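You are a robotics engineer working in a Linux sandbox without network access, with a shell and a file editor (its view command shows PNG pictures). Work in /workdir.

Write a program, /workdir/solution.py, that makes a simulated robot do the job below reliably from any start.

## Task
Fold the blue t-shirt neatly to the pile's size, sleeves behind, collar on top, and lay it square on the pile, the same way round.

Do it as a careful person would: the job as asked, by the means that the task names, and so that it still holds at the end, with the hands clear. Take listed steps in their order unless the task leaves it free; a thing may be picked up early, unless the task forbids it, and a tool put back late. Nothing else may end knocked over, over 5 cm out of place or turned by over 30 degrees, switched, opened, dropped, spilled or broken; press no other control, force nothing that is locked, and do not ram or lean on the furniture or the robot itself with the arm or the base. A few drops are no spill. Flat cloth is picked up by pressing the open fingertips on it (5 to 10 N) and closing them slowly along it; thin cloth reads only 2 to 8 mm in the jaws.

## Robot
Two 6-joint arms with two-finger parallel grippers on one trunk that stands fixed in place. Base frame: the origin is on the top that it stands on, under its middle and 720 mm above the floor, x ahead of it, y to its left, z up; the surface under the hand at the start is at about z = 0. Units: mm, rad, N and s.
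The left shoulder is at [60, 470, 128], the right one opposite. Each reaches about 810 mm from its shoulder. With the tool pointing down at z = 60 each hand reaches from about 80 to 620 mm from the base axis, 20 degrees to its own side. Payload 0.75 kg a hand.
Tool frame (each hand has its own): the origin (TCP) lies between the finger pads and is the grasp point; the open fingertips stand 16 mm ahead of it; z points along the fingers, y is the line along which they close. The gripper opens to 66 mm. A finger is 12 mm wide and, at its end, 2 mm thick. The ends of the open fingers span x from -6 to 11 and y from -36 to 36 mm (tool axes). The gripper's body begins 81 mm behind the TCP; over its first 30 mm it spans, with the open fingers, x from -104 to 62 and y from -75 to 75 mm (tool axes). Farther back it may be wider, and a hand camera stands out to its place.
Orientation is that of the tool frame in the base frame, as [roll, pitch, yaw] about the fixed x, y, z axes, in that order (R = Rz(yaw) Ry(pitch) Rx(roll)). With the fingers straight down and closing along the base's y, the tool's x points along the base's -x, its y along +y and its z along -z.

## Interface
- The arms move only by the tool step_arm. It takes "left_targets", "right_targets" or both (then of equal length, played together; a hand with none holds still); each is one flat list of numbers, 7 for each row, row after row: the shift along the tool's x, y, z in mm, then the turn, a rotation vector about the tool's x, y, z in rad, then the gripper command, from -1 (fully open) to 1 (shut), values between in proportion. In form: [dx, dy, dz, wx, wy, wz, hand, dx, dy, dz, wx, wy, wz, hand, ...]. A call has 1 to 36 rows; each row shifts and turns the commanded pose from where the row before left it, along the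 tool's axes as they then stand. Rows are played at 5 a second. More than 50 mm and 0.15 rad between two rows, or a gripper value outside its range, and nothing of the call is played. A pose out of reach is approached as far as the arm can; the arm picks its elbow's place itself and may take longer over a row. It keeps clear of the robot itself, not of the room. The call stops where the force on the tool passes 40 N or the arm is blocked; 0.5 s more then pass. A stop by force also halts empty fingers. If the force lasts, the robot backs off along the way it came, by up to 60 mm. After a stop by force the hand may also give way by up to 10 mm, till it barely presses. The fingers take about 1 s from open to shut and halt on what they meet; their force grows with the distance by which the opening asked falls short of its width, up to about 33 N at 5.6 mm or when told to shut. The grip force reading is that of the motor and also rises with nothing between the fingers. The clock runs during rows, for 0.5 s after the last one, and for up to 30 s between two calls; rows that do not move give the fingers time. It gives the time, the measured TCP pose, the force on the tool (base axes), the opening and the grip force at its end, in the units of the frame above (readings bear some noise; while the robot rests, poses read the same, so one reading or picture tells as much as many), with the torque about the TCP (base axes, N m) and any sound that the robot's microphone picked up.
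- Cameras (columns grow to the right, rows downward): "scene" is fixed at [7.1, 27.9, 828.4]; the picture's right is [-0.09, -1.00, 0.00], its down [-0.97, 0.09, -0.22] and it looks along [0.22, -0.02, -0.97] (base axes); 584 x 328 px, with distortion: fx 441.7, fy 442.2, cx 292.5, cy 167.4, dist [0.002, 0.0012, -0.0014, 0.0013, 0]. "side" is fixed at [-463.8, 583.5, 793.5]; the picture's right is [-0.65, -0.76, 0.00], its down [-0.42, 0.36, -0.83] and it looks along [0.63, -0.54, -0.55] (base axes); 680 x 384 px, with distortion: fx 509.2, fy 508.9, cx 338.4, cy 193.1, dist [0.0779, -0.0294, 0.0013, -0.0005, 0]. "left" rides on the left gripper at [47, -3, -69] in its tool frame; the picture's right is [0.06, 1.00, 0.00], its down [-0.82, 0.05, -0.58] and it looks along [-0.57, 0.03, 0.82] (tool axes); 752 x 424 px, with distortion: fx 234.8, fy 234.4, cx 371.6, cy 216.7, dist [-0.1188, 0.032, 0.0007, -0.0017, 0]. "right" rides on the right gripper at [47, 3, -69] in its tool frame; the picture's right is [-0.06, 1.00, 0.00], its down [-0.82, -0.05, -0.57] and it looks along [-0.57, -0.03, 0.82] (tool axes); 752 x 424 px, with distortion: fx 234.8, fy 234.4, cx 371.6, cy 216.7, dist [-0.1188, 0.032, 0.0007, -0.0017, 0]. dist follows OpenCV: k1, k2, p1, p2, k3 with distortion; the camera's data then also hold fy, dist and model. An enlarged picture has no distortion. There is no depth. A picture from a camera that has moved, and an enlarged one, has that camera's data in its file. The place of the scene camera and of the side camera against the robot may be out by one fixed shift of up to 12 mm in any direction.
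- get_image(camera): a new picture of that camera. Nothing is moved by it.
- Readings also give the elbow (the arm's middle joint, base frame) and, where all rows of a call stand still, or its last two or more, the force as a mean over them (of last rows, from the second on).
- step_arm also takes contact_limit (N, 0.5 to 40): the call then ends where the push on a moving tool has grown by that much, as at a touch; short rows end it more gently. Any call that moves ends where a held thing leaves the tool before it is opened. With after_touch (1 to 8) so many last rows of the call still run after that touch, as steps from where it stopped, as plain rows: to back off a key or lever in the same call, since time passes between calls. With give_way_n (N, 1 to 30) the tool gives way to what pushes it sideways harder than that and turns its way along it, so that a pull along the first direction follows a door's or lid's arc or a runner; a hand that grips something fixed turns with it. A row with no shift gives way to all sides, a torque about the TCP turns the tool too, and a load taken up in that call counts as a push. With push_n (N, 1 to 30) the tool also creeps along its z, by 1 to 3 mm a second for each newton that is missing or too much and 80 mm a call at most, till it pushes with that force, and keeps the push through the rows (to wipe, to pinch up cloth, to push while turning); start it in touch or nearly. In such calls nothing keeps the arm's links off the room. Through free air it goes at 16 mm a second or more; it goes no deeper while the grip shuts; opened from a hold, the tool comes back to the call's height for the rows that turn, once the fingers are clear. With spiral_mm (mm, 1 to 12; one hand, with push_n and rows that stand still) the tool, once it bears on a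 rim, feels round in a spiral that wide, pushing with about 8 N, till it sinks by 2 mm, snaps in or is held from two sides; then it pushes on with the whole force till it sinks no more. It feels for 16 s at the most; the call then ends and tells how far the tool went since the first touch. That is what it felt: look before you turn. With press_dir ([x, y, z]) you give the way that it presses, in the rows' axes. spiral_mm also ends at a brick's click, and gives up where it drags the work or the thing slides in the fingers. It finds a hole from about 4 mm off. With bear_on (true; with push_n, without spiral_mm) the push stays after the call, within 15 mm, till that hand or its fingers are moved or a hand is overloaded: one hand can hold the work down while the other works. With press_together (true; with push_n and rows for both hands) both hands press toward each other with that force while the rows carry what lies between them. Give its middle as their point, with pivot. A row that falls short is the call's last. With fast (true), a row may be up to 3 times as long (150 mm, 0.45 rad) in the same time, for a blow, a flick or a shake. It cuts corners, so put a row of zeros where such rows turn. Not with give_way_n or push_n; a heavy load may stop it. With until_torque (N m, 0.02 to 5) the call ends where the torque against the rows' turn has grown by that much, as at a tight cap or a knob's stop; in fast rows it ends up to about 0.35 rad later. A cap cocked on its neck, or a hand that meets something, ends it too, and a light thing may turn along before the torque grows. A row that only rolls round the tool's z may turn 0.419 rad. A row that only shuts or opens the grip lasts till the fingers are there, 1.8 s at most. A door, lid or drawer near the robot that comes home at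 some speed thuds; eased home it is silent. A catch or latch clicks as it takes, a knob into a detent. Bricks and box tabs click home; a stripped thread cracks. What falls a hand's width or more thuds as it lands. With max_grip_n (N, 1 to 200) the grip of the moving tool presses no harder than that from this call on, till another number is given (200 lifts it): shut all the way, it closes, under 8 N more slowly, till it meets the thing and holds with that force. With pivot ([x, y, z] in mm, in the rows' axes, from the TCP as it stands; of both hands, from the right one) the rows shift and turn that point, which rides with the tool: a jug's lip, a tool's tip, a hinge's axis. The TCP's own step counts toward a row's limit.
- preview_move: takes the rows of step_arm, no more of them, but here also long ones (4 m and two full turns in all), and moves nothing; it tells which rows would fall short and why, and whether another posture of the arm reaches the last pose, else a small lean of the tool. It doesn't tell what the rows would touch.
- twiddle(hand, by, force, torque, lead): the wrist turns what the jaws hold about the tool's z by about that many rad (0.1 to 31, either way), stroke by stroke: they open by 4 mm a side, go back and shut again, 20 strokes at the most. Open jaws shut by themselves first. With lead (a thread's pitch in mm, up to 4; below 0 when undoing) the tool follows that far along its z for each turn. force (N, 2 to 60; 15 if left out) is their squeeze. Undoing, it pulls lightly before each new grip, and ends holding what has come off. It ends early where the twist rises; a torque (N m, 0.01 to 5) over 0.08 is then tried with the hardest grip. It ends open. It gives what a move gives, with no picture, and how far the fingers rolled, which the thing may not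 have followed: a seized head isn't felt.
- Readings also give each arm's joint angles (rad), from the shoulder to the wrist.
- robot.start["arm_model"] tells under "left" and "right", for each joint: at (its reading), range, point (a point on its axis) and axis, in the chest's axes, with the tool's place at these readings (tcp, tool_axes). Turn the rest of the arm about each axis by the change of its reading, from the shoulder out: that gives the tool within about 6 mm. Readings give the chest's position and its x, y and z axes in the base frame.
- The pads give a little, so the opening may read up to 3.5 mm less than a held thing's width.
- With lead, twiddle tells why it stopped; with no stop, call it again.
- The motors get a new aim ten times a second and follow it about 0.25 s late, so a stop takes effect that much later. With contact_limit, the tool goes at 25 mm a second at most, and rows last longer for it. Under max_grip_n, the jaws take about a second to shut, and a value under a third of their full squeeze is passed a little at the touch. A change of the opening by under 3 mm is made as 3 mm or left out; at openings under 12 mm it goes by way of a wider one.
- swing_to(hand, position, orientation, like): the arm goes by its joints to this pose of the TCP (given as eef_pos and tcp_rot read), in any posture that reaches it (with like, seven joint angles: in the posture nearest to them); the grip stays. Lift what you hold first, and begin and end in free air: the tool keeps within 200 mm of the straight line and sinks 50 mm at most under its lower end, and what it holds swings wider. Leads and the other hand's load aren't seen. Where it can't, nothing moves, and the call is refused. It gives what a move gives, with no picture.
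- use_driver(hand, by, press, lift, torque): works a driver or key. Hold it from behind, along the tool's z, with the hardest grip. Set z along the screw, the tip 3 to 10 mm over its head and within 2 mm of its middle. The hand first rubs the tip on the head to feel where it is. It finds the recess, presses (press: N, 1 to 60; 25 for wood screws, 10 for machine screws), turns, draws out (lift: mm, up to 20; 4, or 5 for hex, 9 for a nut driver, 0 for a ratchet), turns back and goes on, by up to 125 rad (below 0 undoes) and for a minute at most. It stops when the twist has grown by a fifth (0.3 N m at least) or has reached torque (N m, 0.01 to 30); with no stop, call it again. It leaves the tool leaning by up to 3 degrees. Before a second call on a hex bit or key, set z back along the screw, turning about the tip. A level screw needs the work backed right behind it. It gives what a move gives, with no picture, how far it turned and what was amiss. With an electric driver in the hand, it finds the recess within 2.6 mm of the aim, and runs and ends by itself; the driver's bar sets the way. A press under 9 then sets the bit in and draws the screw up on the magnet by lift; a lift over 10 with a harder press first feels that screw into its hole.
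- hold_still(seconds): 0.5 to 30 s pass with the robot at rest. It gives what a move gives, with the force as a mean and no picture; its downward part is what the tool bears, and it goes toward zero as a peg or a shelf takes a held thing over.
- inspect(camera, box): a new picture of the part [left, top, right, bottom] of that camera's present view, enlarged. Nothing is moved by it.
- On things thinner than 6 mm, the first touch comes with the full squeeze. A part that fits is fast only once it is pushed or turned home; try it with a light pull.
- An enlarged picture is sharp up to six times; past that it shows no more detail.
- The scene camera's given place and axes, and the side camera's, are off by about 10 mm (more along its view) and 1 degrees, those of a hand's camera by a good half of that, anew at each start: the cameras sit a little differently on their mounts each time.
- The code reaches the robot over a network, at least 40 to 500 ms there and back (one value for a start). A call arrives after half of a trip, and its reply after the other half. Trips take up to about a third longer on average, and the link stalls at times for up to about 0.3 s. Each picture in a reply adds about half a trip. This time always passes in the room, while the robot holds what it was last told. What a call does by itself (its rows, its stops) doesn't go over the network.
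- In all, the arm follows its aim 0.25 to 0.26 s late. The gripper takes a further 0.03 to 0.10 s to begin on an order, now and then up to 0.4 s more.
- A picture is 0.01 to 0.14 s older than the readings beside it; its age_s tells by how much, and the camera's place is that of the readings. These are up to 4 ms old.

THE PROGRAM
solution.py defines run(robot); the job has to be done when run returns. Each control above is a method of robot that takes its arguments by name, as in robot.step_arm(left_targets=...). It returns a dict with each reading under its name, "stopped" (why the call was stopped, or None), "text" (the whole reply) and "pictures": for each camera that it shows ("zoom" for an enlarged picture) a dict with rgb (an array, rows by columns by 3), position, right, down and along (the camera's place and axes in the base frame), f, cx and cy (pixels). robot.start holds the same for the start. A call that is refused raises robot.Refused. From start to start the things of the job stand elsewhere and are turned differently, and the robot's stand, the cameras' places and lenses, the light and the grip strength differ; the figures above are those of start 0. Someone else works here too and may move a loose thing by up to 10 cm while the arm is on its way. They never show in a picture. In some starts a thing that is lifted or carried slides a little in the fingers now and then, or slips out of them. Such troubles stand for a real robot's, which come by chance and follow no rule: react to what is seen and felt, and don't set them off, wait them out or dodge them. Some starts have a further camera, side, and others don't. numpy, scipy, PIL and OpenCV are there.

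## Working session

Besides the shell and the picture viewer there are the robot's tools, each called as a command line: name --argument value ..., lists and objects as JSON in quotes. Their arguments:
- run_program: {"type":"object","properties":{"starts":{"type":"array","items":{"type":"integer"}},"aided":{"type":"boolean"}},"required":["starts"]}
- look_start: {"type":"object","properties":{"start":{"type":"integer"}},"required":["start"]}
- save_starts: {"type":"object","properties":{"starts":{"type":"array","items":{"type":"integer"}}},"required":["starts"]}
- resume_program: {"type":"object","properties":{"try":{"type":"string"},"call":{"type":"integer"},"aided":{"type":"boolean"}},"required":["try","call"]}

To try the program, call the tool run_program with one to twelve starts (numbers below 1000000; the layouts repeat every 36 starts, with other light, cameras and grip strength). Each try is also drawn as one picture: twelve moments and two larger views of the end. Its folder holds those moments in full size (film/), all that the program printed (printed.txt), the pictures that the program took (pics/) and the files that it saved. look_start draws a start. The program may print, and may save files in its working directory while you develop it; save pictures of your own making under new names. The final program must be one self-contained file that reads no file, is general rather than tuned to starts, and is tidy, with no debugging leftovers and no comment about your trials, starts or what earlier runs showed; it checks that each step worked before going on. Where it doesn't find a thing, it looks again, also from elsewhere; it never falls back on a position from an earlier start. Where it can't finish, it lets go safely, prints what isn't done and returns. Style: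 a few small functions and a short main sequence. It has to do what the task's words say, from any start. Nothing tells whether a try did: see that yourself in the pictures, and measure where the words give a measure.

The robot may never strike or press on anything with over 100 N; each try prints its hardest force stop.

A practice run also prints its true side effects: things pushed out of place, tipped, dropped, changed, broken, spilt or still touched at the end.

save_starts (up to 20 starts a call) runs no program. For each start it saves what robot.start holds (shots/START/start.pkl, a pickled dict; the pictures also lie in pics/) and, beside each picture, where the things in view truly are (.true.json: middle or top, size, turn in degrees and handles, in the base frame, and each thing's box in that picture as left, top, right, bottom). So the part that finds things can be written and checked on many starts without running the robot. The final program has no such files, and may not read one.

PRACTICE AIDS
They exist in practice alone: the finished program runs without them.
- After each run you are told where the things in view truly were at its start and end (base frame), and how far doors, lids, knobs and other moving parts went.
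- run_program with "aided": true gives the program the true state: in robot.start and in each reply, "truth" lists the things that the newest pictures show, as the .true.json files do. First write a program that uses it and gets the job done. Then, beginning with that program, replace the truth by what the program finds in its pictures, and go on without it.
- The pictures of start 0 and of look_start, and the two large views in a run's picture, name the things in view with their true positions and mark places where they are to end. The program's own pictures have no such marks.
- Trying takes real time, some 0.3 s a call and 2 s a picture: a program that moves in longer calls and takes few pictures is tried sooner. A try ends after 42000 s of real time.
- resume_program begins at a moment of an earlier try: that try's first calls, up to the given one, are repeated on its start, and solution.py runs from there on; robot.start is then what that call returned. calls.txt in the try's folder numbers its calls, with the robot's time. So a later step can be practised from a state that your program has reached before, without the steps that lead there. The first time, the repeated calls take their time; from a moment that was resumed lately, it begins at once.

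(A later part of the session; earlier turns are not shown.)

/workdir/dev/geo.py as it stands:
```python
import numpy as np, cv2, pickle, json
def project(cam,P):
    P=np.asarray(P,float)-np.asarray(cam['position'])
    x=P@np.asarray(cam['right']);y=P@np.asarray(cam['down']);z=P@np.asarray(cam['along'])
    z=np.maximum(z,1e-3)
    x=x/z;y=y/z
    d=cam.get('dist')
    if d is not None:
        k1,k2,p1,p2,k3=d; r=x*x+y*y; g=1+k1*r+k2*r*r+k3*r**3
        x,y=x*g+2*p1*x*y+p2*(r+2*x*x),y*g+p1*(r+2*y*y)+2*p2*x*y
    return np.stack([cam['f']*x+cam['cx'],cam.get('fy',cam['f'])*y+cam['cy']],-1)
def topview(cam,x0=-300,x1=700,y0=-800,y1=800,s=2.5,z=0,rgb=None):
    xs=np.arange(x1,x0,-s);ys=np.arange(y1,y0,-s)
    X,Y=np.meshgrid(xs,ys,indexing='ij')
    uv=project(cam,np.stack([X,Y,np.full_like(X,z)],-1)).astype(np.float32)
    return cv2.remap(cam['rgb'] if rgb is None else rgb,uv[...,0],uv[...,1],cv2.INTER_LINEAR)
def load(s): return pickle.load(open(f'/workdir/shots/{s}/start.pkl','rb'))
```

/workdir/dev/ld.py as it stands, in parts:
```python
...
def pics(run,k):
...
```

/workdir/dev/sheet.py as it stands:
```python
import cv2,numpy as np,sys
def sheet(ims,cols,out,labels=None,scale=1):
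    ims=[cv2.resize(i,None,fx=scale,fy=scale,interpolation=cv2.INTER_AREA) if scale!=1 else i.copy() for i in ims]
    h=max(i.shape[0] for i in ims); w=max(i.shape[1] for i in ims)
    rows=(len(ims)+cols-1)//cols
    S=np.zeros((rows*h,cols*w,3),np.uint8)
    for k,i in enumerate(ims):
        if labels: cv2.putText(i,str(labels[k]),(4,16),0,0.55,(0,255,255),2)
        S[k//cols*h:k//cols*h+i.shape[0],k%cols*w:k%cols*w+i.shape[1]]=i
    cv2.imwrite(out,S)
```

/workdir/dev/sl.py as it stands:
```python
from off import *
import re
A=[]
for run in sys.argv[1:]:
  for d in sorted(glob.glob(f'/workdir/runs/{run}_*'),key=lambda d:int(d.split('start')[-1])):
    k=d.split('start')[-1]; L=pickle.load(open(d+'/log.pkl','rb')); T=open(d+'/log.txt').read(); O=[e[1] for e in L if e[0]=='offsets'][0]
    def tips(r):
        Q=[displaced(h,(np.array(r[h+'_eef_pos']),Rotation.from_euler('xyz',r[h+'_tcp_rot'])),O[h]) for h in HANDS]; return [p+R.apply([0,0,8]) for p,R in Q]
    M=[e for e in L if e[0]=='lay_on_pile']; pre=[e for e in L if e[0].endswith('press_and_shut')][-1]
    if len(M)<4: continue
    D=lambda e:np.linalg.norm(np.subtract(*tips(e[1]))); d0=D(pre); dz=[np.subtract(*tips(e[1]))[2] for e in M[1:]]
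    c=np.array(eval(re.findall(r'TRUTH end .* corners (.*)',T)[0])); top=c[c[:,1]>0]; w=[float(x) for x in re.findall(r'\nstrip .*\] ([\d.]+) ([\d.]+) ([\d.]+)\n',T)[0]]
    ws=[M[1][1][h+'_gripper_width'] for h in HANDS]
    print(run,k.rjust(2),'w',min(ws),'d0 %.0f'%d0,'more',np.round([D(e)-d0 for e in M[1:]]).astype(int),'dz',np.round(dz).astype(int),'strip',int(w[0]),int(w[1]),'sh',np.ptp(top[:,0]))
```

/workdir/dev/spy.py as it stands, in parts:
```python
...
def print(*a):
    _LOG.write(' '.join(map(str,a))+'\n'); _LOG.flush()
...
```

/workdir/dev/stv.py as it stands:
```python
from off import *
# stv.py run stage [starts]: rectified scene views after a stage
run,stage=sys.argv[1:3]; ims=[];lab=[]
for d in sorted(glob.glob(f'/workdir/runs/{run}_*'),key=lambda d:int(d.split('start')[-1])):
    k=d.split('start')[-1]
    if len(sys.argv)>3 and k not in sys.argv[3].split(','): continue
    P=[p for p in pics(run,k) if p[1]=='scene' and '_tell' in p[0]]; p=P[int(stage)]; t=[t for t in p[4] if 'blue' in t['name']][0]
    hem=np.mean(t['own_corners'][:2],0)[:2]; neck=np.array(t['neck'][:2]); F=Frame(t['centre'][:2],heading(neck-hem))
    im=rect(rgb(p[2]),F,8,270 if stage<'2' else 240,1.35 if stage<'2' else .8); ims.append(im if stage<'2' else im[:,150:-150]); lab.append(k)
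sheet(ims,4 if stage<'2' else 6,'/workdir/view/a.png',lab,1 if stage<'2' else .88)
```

View /workdir/view/a.png

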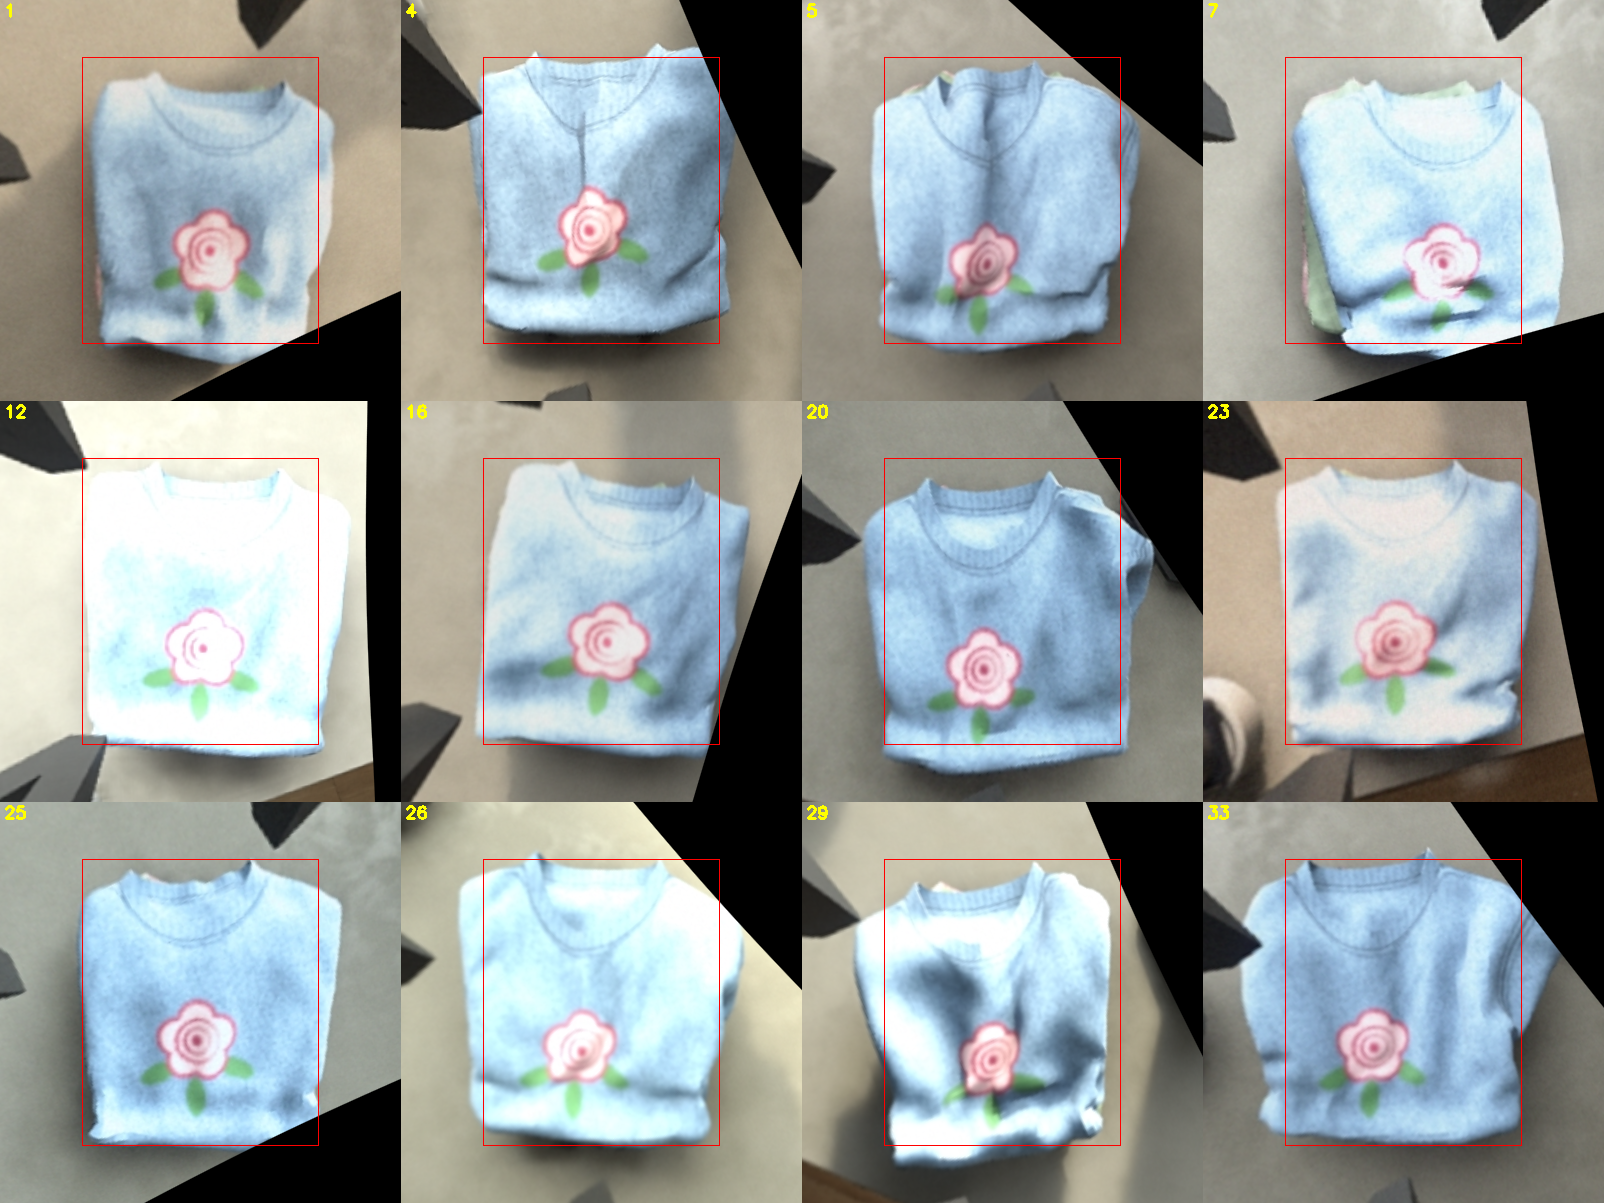

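```bash
cd /workdir/dev; cat fl.py; cat ld.py; ls ../runs/026_start33; python3 - <<'E'
from off import *
P=pics('026','33'); 
for t in P[-1][4]: print(t)
E
cat ../runs/026_start33/printed.txt | tail -20
```

```text
from off import *
import re
for run in sys.argv[1:]:
  for d in sorted(glob.glob(f'/workdir/runs/{run}_*'),key=lambda d:int(d.split('start')[-1])):
    k=d.split('start')[-1]; L=pickle.load(open(d+'/log.pkl','rb')); T=open(d+'/log.txt').read()
    def tr(tag):
        m=re.findall(r'TRUTH %s (\[\[.*?\]\]) top ([\d.]+) corners (.*)'%tag,T); return (np.array(eval(m[0][0])),np.array(eval(m[0][2]))) if m else (np.zeros((5,3),int),np.zeros((4,2),int))
    M=[e for e in L if e[0]=='lay_on_pile']; P=pile_of(pics(run,k)); 
    if len(M)<3: continue
    hs=HANDS if P.v[0]>0 else HANDS[::-1]; pre=[e for e in L if e[0].endswith('press_and_shut')][-1]; o=''
    for i,h in enumerate(hs):
        r=M[1][1]; R=Rotation.from_euler('xyz',r[h+'_tcp_rot']).as_matrix(); R0=Rotation.from_euler('xyz',pre[1][h+'_tcp_rot']).as_matrix()
        c=tr('end')[1]; top=c[c[:,1]>0]; bot=c[c[:,1]<0]; ex=min if i==0 else max
        o+=' | %s w %.1f gf %2.0f dl %.2f hem %4d %4d %4d sh %4d fold %4d'%('far ' if i==0 else 'near',r[h+'_gripper_width'],r[h+'_grip_force'],np.arccos(-R[2,2])-np.arccos(-R0[2,2]),tr('fold')[0][i,0],tr('hang')[0][i,0],tr('end')[0][i,0],ex(top[:,0])-tr('end')[0][4,0],ex(bot[:,0]))
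    print(run,k.rjust(2),o)
import pickle,glob,cv2,numpy as np,json
from scipy.spatial.transform import Rotation as Rot
def pics(run,k):
    "list of (where, name, cam, readings, truth)"
    d=glob.glob(f'/workdir/runs/{run}_start{k}')[0]; L=pickle.load(open(d+'/log.pkl','rb')); F=[f for f in sorted(glob.glob(d+'/pics/*.png')) if not f.split('/')[-1].startswith('000')]; i=0; out=[]; r=None; tag=''
    for e in L:
        if e[0].startswith('pic '):
            c={k:(np.array(v) if isinstance(v,list) else v) for k,v in e[1].items()}; c['file']=F[i]; i+=1; n=e[0][4:]
            out.append((e[3] if len(e)>3 else tag,n,c,r,e[2]))
        elif e[0] in('fit','pile','offsets'): pass
        else: tag,r=e[0],e[1]
    return out
def rgb(c): c['rgb']=cv2.imread(c['file'])[...,::-1].copy(); return c
calls.txt
film
film.png
log.pkl
log.txt
pics
printed.txt
solution.py
{'name': 'blue t-shirt', 'centre': [89.0, 205.0, 52.0], 'corners': [[216.0, 252.0, 64.0], [75.0, 349.0, 61.0], [-47.0, 159.0, 53.0], [119.0, 71.0, 52.0]], 'top_z': 84.0, 'own_corners': [[-27.0, 163.0, 48.0], [69.0, 341.0, 51.0], [64.0, 331.0, 58.0], [35.0, 215.0, 49.0]], 'lies_open': 0.33, 'neck': [-24.0, 246.0, 43.0]}
{'name': 'folded t-shirt', 'centre': [81.0, 218.0, 31.0], 'size': [189.0, 229.0, 21.0], 'yaw': 62.0, 'tilt': 0, 'foot_top_z': [21.0, 42.0]}
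{'name': 'folded t-shirt', 'centre': [72.0, 215.0, 10.0], 'size': [189.0, 229.0, 21.0], 'yaw': 59.0, 'tilt': 0, 'foot_top_z': [-2.0, 22.0]}
```

```bash
cd /workdir/dev; python3 stv.py 026 2; python3 sl.py 026
```

```text
026  1 w 5.7 d0 107 more [8 8 7 7 6 3 0] dz [ 5 -2  3  3  1  0  3] strip 146 187 sh 175
026  4 w 5.8 d0 107 more [ 7  9  8 11  8  6  1] dz [-3 -1 -3 -2 -7 -3 -4] strip 204 199 sh 213
026  5 w 5.9 d0 110 more [5 7 6 6 8 4 5 3] dz [ 1  0  5 -8 -5 -3 -6 -2] strip 198 188 sh 211
026  7 w 3.6 d0 101 more [18 16 17 17 14 12 11] dz [4 5 2 2 2 6 0] strip 185 110 sh 205
026 12 w 5.5 d0 106 more [ 3  3  4  9 11 11 10] dz [1 8 5 4 0 1 3] strip 184 182 sh 200
026 16 w 5.9 d0 106 more [ 3  3  6  7  9 11  9] dz [6 8 3 2 2 2 4] strip 187 185 sh 191
026 20 w 5.8 d0 109 more [10 10 11 11 10  7  3] dz [-4 -2  1 -5 -3 -2 -3] strip 198 192 sh 187
026 23 w 5.9 d0 109 more [4 6 6 8 7 5 5] dz [-2  5  1  2 10 -1 -1] strip 187 187 sh 207
026 25 w 5.2 d0 105 more [12 10 10 10  8  7  5] dz [4 1 1 2 1 2 2] strip 190 189 sh 210
026 26 w 5.8 d0 108 more [12 11 10 11  8  6  1] dz [-6  3 -3 -4  0 -3 -4] strip 199 192 sh 218
026 29 w 5.9 d0 108 more [ 9  9 11 11  8  7  4] dz [-3 -2 -2 -4 -5  1 -9] strip 167 182 sh 178
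026 33 w 4.3 d0 109 more [6 6 7 8 7 6 6] dz [-2 -7  2 -4 -5 -1 -6] strip 201 200 sh 225
```

View /workdir/view/a.png

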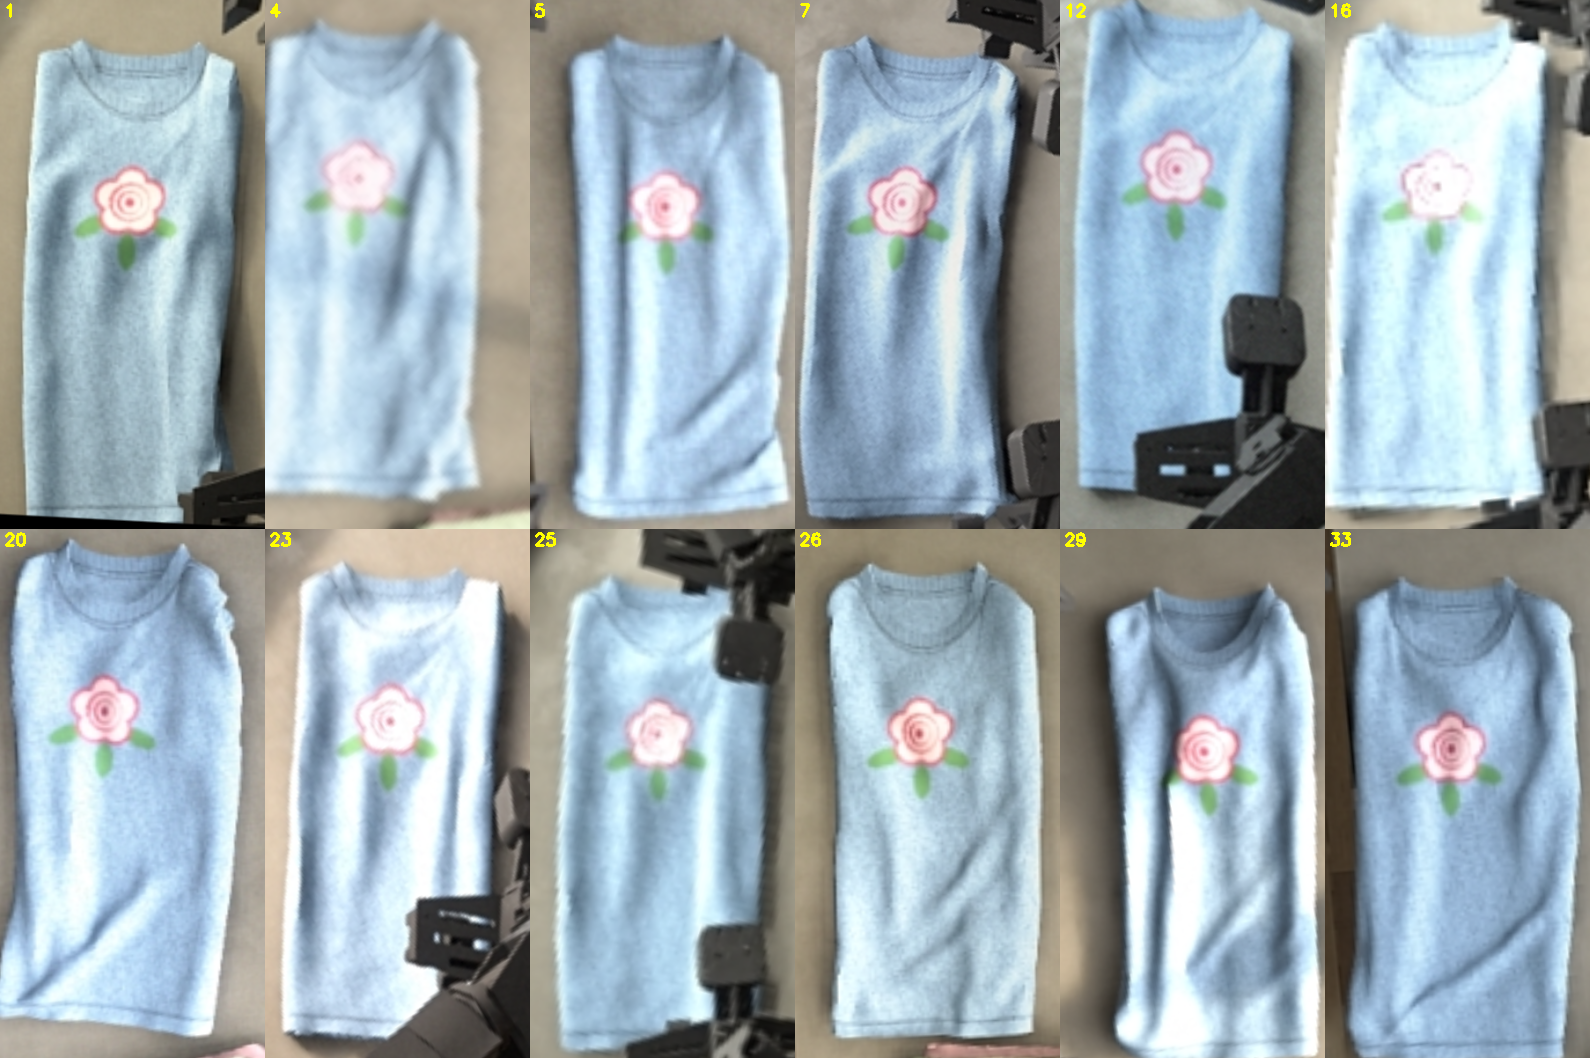

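```bash
cd /workdir/dev; cat hv.py; grep -h "TRUTH hang\|TRUTH fold\|TRUTH end" ../runs/026_start{12,25,26,33,20}/log.txt; python3 hv.py 026
```

```text
from off import *
# hv.py run tagpart starts : crops of scene/side pictures about the shirt
run,part=sys.argv[1:3]; ims=[];lab=[]
for k in sys.argv[3].split(','):
    for p in pics(run,k):
        if p[1] in('scene','side') and part in p[0]:
            t=[t for t in p[4] if 'blue' in t['name']]
            if not t: continue
            c=rgb(p[2]); x,y=project(c,t[0]['centre']); R=c['f']*190/np.linalg.norm(np.array(t[0]['centre'])-c['position'])
            ims.append(cv2.resize(cv2.getRectSubPix(c['rgb'][...,::-1].copy(),(int(2*R),int(2*R)),(x,y)),(400,400),interpolation=cv2.INTER_CUBIC)); lab.append(k+' '+p[1])
sheet(ims,4,'/workdir/view/a.png',lab,1)
  TRUTH fold [[-12, -201, 2], [63, -207, 1], [-23, 133, 17], [51, 124, 1], [-2, 218, 2]] top 26.0 corners [[107, -201], [92, 203], [-84, 205], [-79, -209]]
  TRUTH hang [[-15, 132, 87], [57, 158, 76], [-9, 154, 132], [21, 146, 128], [-8, 153, 70]] top 290.0 corners [[70, 124], [100, 173], [-49, 228], [-73, 147]]
  TRUTH end [[-28, 75, 51], [78, 75, 51], [-10, 41, 69], [21, 36, 56], [5, 100, 43]] top 79.0 corners [[96, -113], [111, 79], [-89, 96], [-83, -110]]
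  TRUTH end [[-28, 75, 51], [78, 75, 51], [-10, 41, 69], [21, 36, 56], [5, 100, 43]] top 79.0 corners [[96, -113], [111, 79], [-89, 96], [-83, -110]]
  TRUTH fold [[-38, -199, 2], [54, -199, 1], [-4, 147, 19], [57, 123, 1], [-1, 220, 2]] top 26.0 corners [[109, -194], [94, 212], [-79, 211], [-81, -205]]
  TRUTH hang [[-29, 159, 80], [21, 160, 87], [3, 178, 108], [3, 146, 139], [-13, 162, 77]] top 292.0 corners [[-79, 147], [92, 151], [96, 192], [-73, 217]]
  TRUTH end [[-43, 81, 48], [36, 67, 52], [20, 62, 68], [5, 13, 62], [-7, 100, 47]] top 80.0 corners [[-83, -104], [97, -101], [116, 86], [-94, 85]]
  TRUTH end [[-43, 81, 48], [36, 67, 52], [20, 62, 68], [5, 13, 62], [-7, 100, 47]] top 80.0 corners [[-83, -104], [97, -101], [116, 86], [-94, 85]]
  TRUTH fold [[-55, -199, 2], [36, -200, 2], [-38, 115, 1], [40, 138, 6], [-13, 219, 2]] top 27.0 corners [[-99, -206], [82, -205], [85, 186], [-91, 210]]
  TRUTH hang [[-52, 146, 85], [48, 151, 81], [41, 172, 110], [8, 166, 117], [-5, 160, 67]] top 289.0 corners [[76, 121], [89, 204], [-83, 198], [-90, 118]]
  TRUTH end [[-62, 88, 52], [66, 72, 59], [43, 56, 60], [8, 56, 55], [-8, 111, 43]] top 83.0 corners [[89, -98], [102, 77], [-116, 85], [-98, -99]]
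  TRUTH end [[-62, 88, 52], [66, 72, 59], [43, 56, 60], [8, 56, 55], [-8, 111, 43]] top 83.0 corners [[89, -98], [102, 77], [-116, 85], [-98, -99]]
  TRUTH fold [[-62, -167, 12], [32, -194, 1], [-35, 126, 1], [-1, 137, 13], [-20, 221, 2]] top 28.0 corners [[-102, -200], [81, -200], [78, 201], [-102, 206]]
  TRUTH hang [[-61, 186, 84], [62, 160, 78], [64, 167, 98], [-8, 186, 130], [-23, 201, 64]] top 279.0 corners [[115, 142], [105, 188], [-91, 246], [-102, 147]]
  TRUTH end [[-99, 70, 48], [103, 68, 51], [92, 68, 58], [-24, 39, 49], [-25, 106, 43]] top 84.0 corners [[93, -103], [113, 67], [-112, 85], [-112, -103]]
  TRUTH end [[-99, 70, 48], [103, 68, 51], [92, 68, 58], [-24, 39, 49], [-25, 106, 43]] top 84.0 corners [[93, -103], [113, 67], [-112, 85], [-112, -103]]
  TRUTH fold [[-19, -192, 2], [70, -202, 2], [-13, 122, 1], [37, 155, 5], [-6, 220, 2]] top 33.0 corners [[-85, -201], [103, -205], [74, 211], [-93, 207]]
  TRUTH hang [[-19, 149, 102], [67, 151, 79], [64, 165, 112], [-12, 142, 112], [-7, 169, 64]] top 290.0 corners [[-99, 149], [116, 145], [99, 202], [-97, 200]]
  TRUTH end [[-23, 46, 59], [92, 75, 56], [77, 53, 56], [2, 47, 47], [-7, 103, 43]] top 88.0 corners [[-91, -110], [104, -103], [78, 96], [-109, 80]]
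  TRUTH end [[-23, 46, 59], [92, 75, 56], [77, 53, 56], [2, 47, 47], [-7, 103, 43]] top 88.0 corners [[-91, -110], [104, -103], [78, 96], [-109, 80]]Traceback (most recent call last):
  File "/workdir/dev/hv.py", line 3, in <module>
    run,part=sys.argv[1:3]; ims=[];lab=[]
    ^^^^^^^^
ValueError: not enough values to unpack (expected 2, got 1)
```

View /workdir/view/a.png

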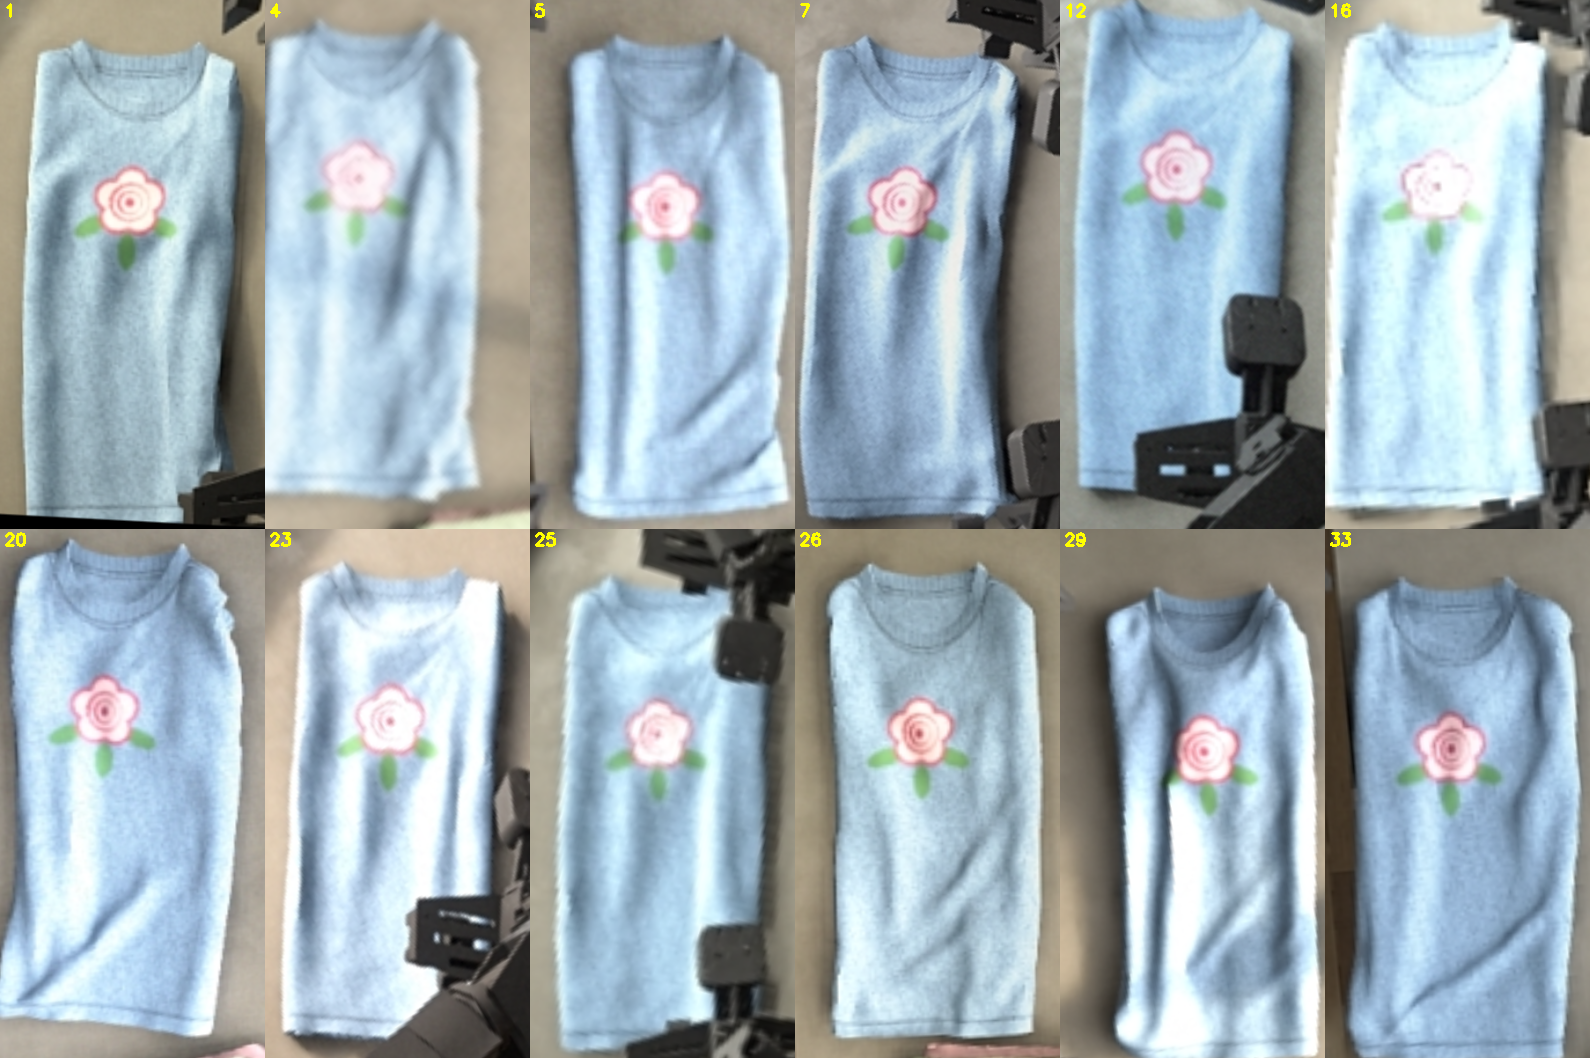

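```bash
cd /workdir/dev; python3 hv.py 026 lay_on_pile 12,25,26,33,20,4,5,16,23,1
```

```text
(no output)
```

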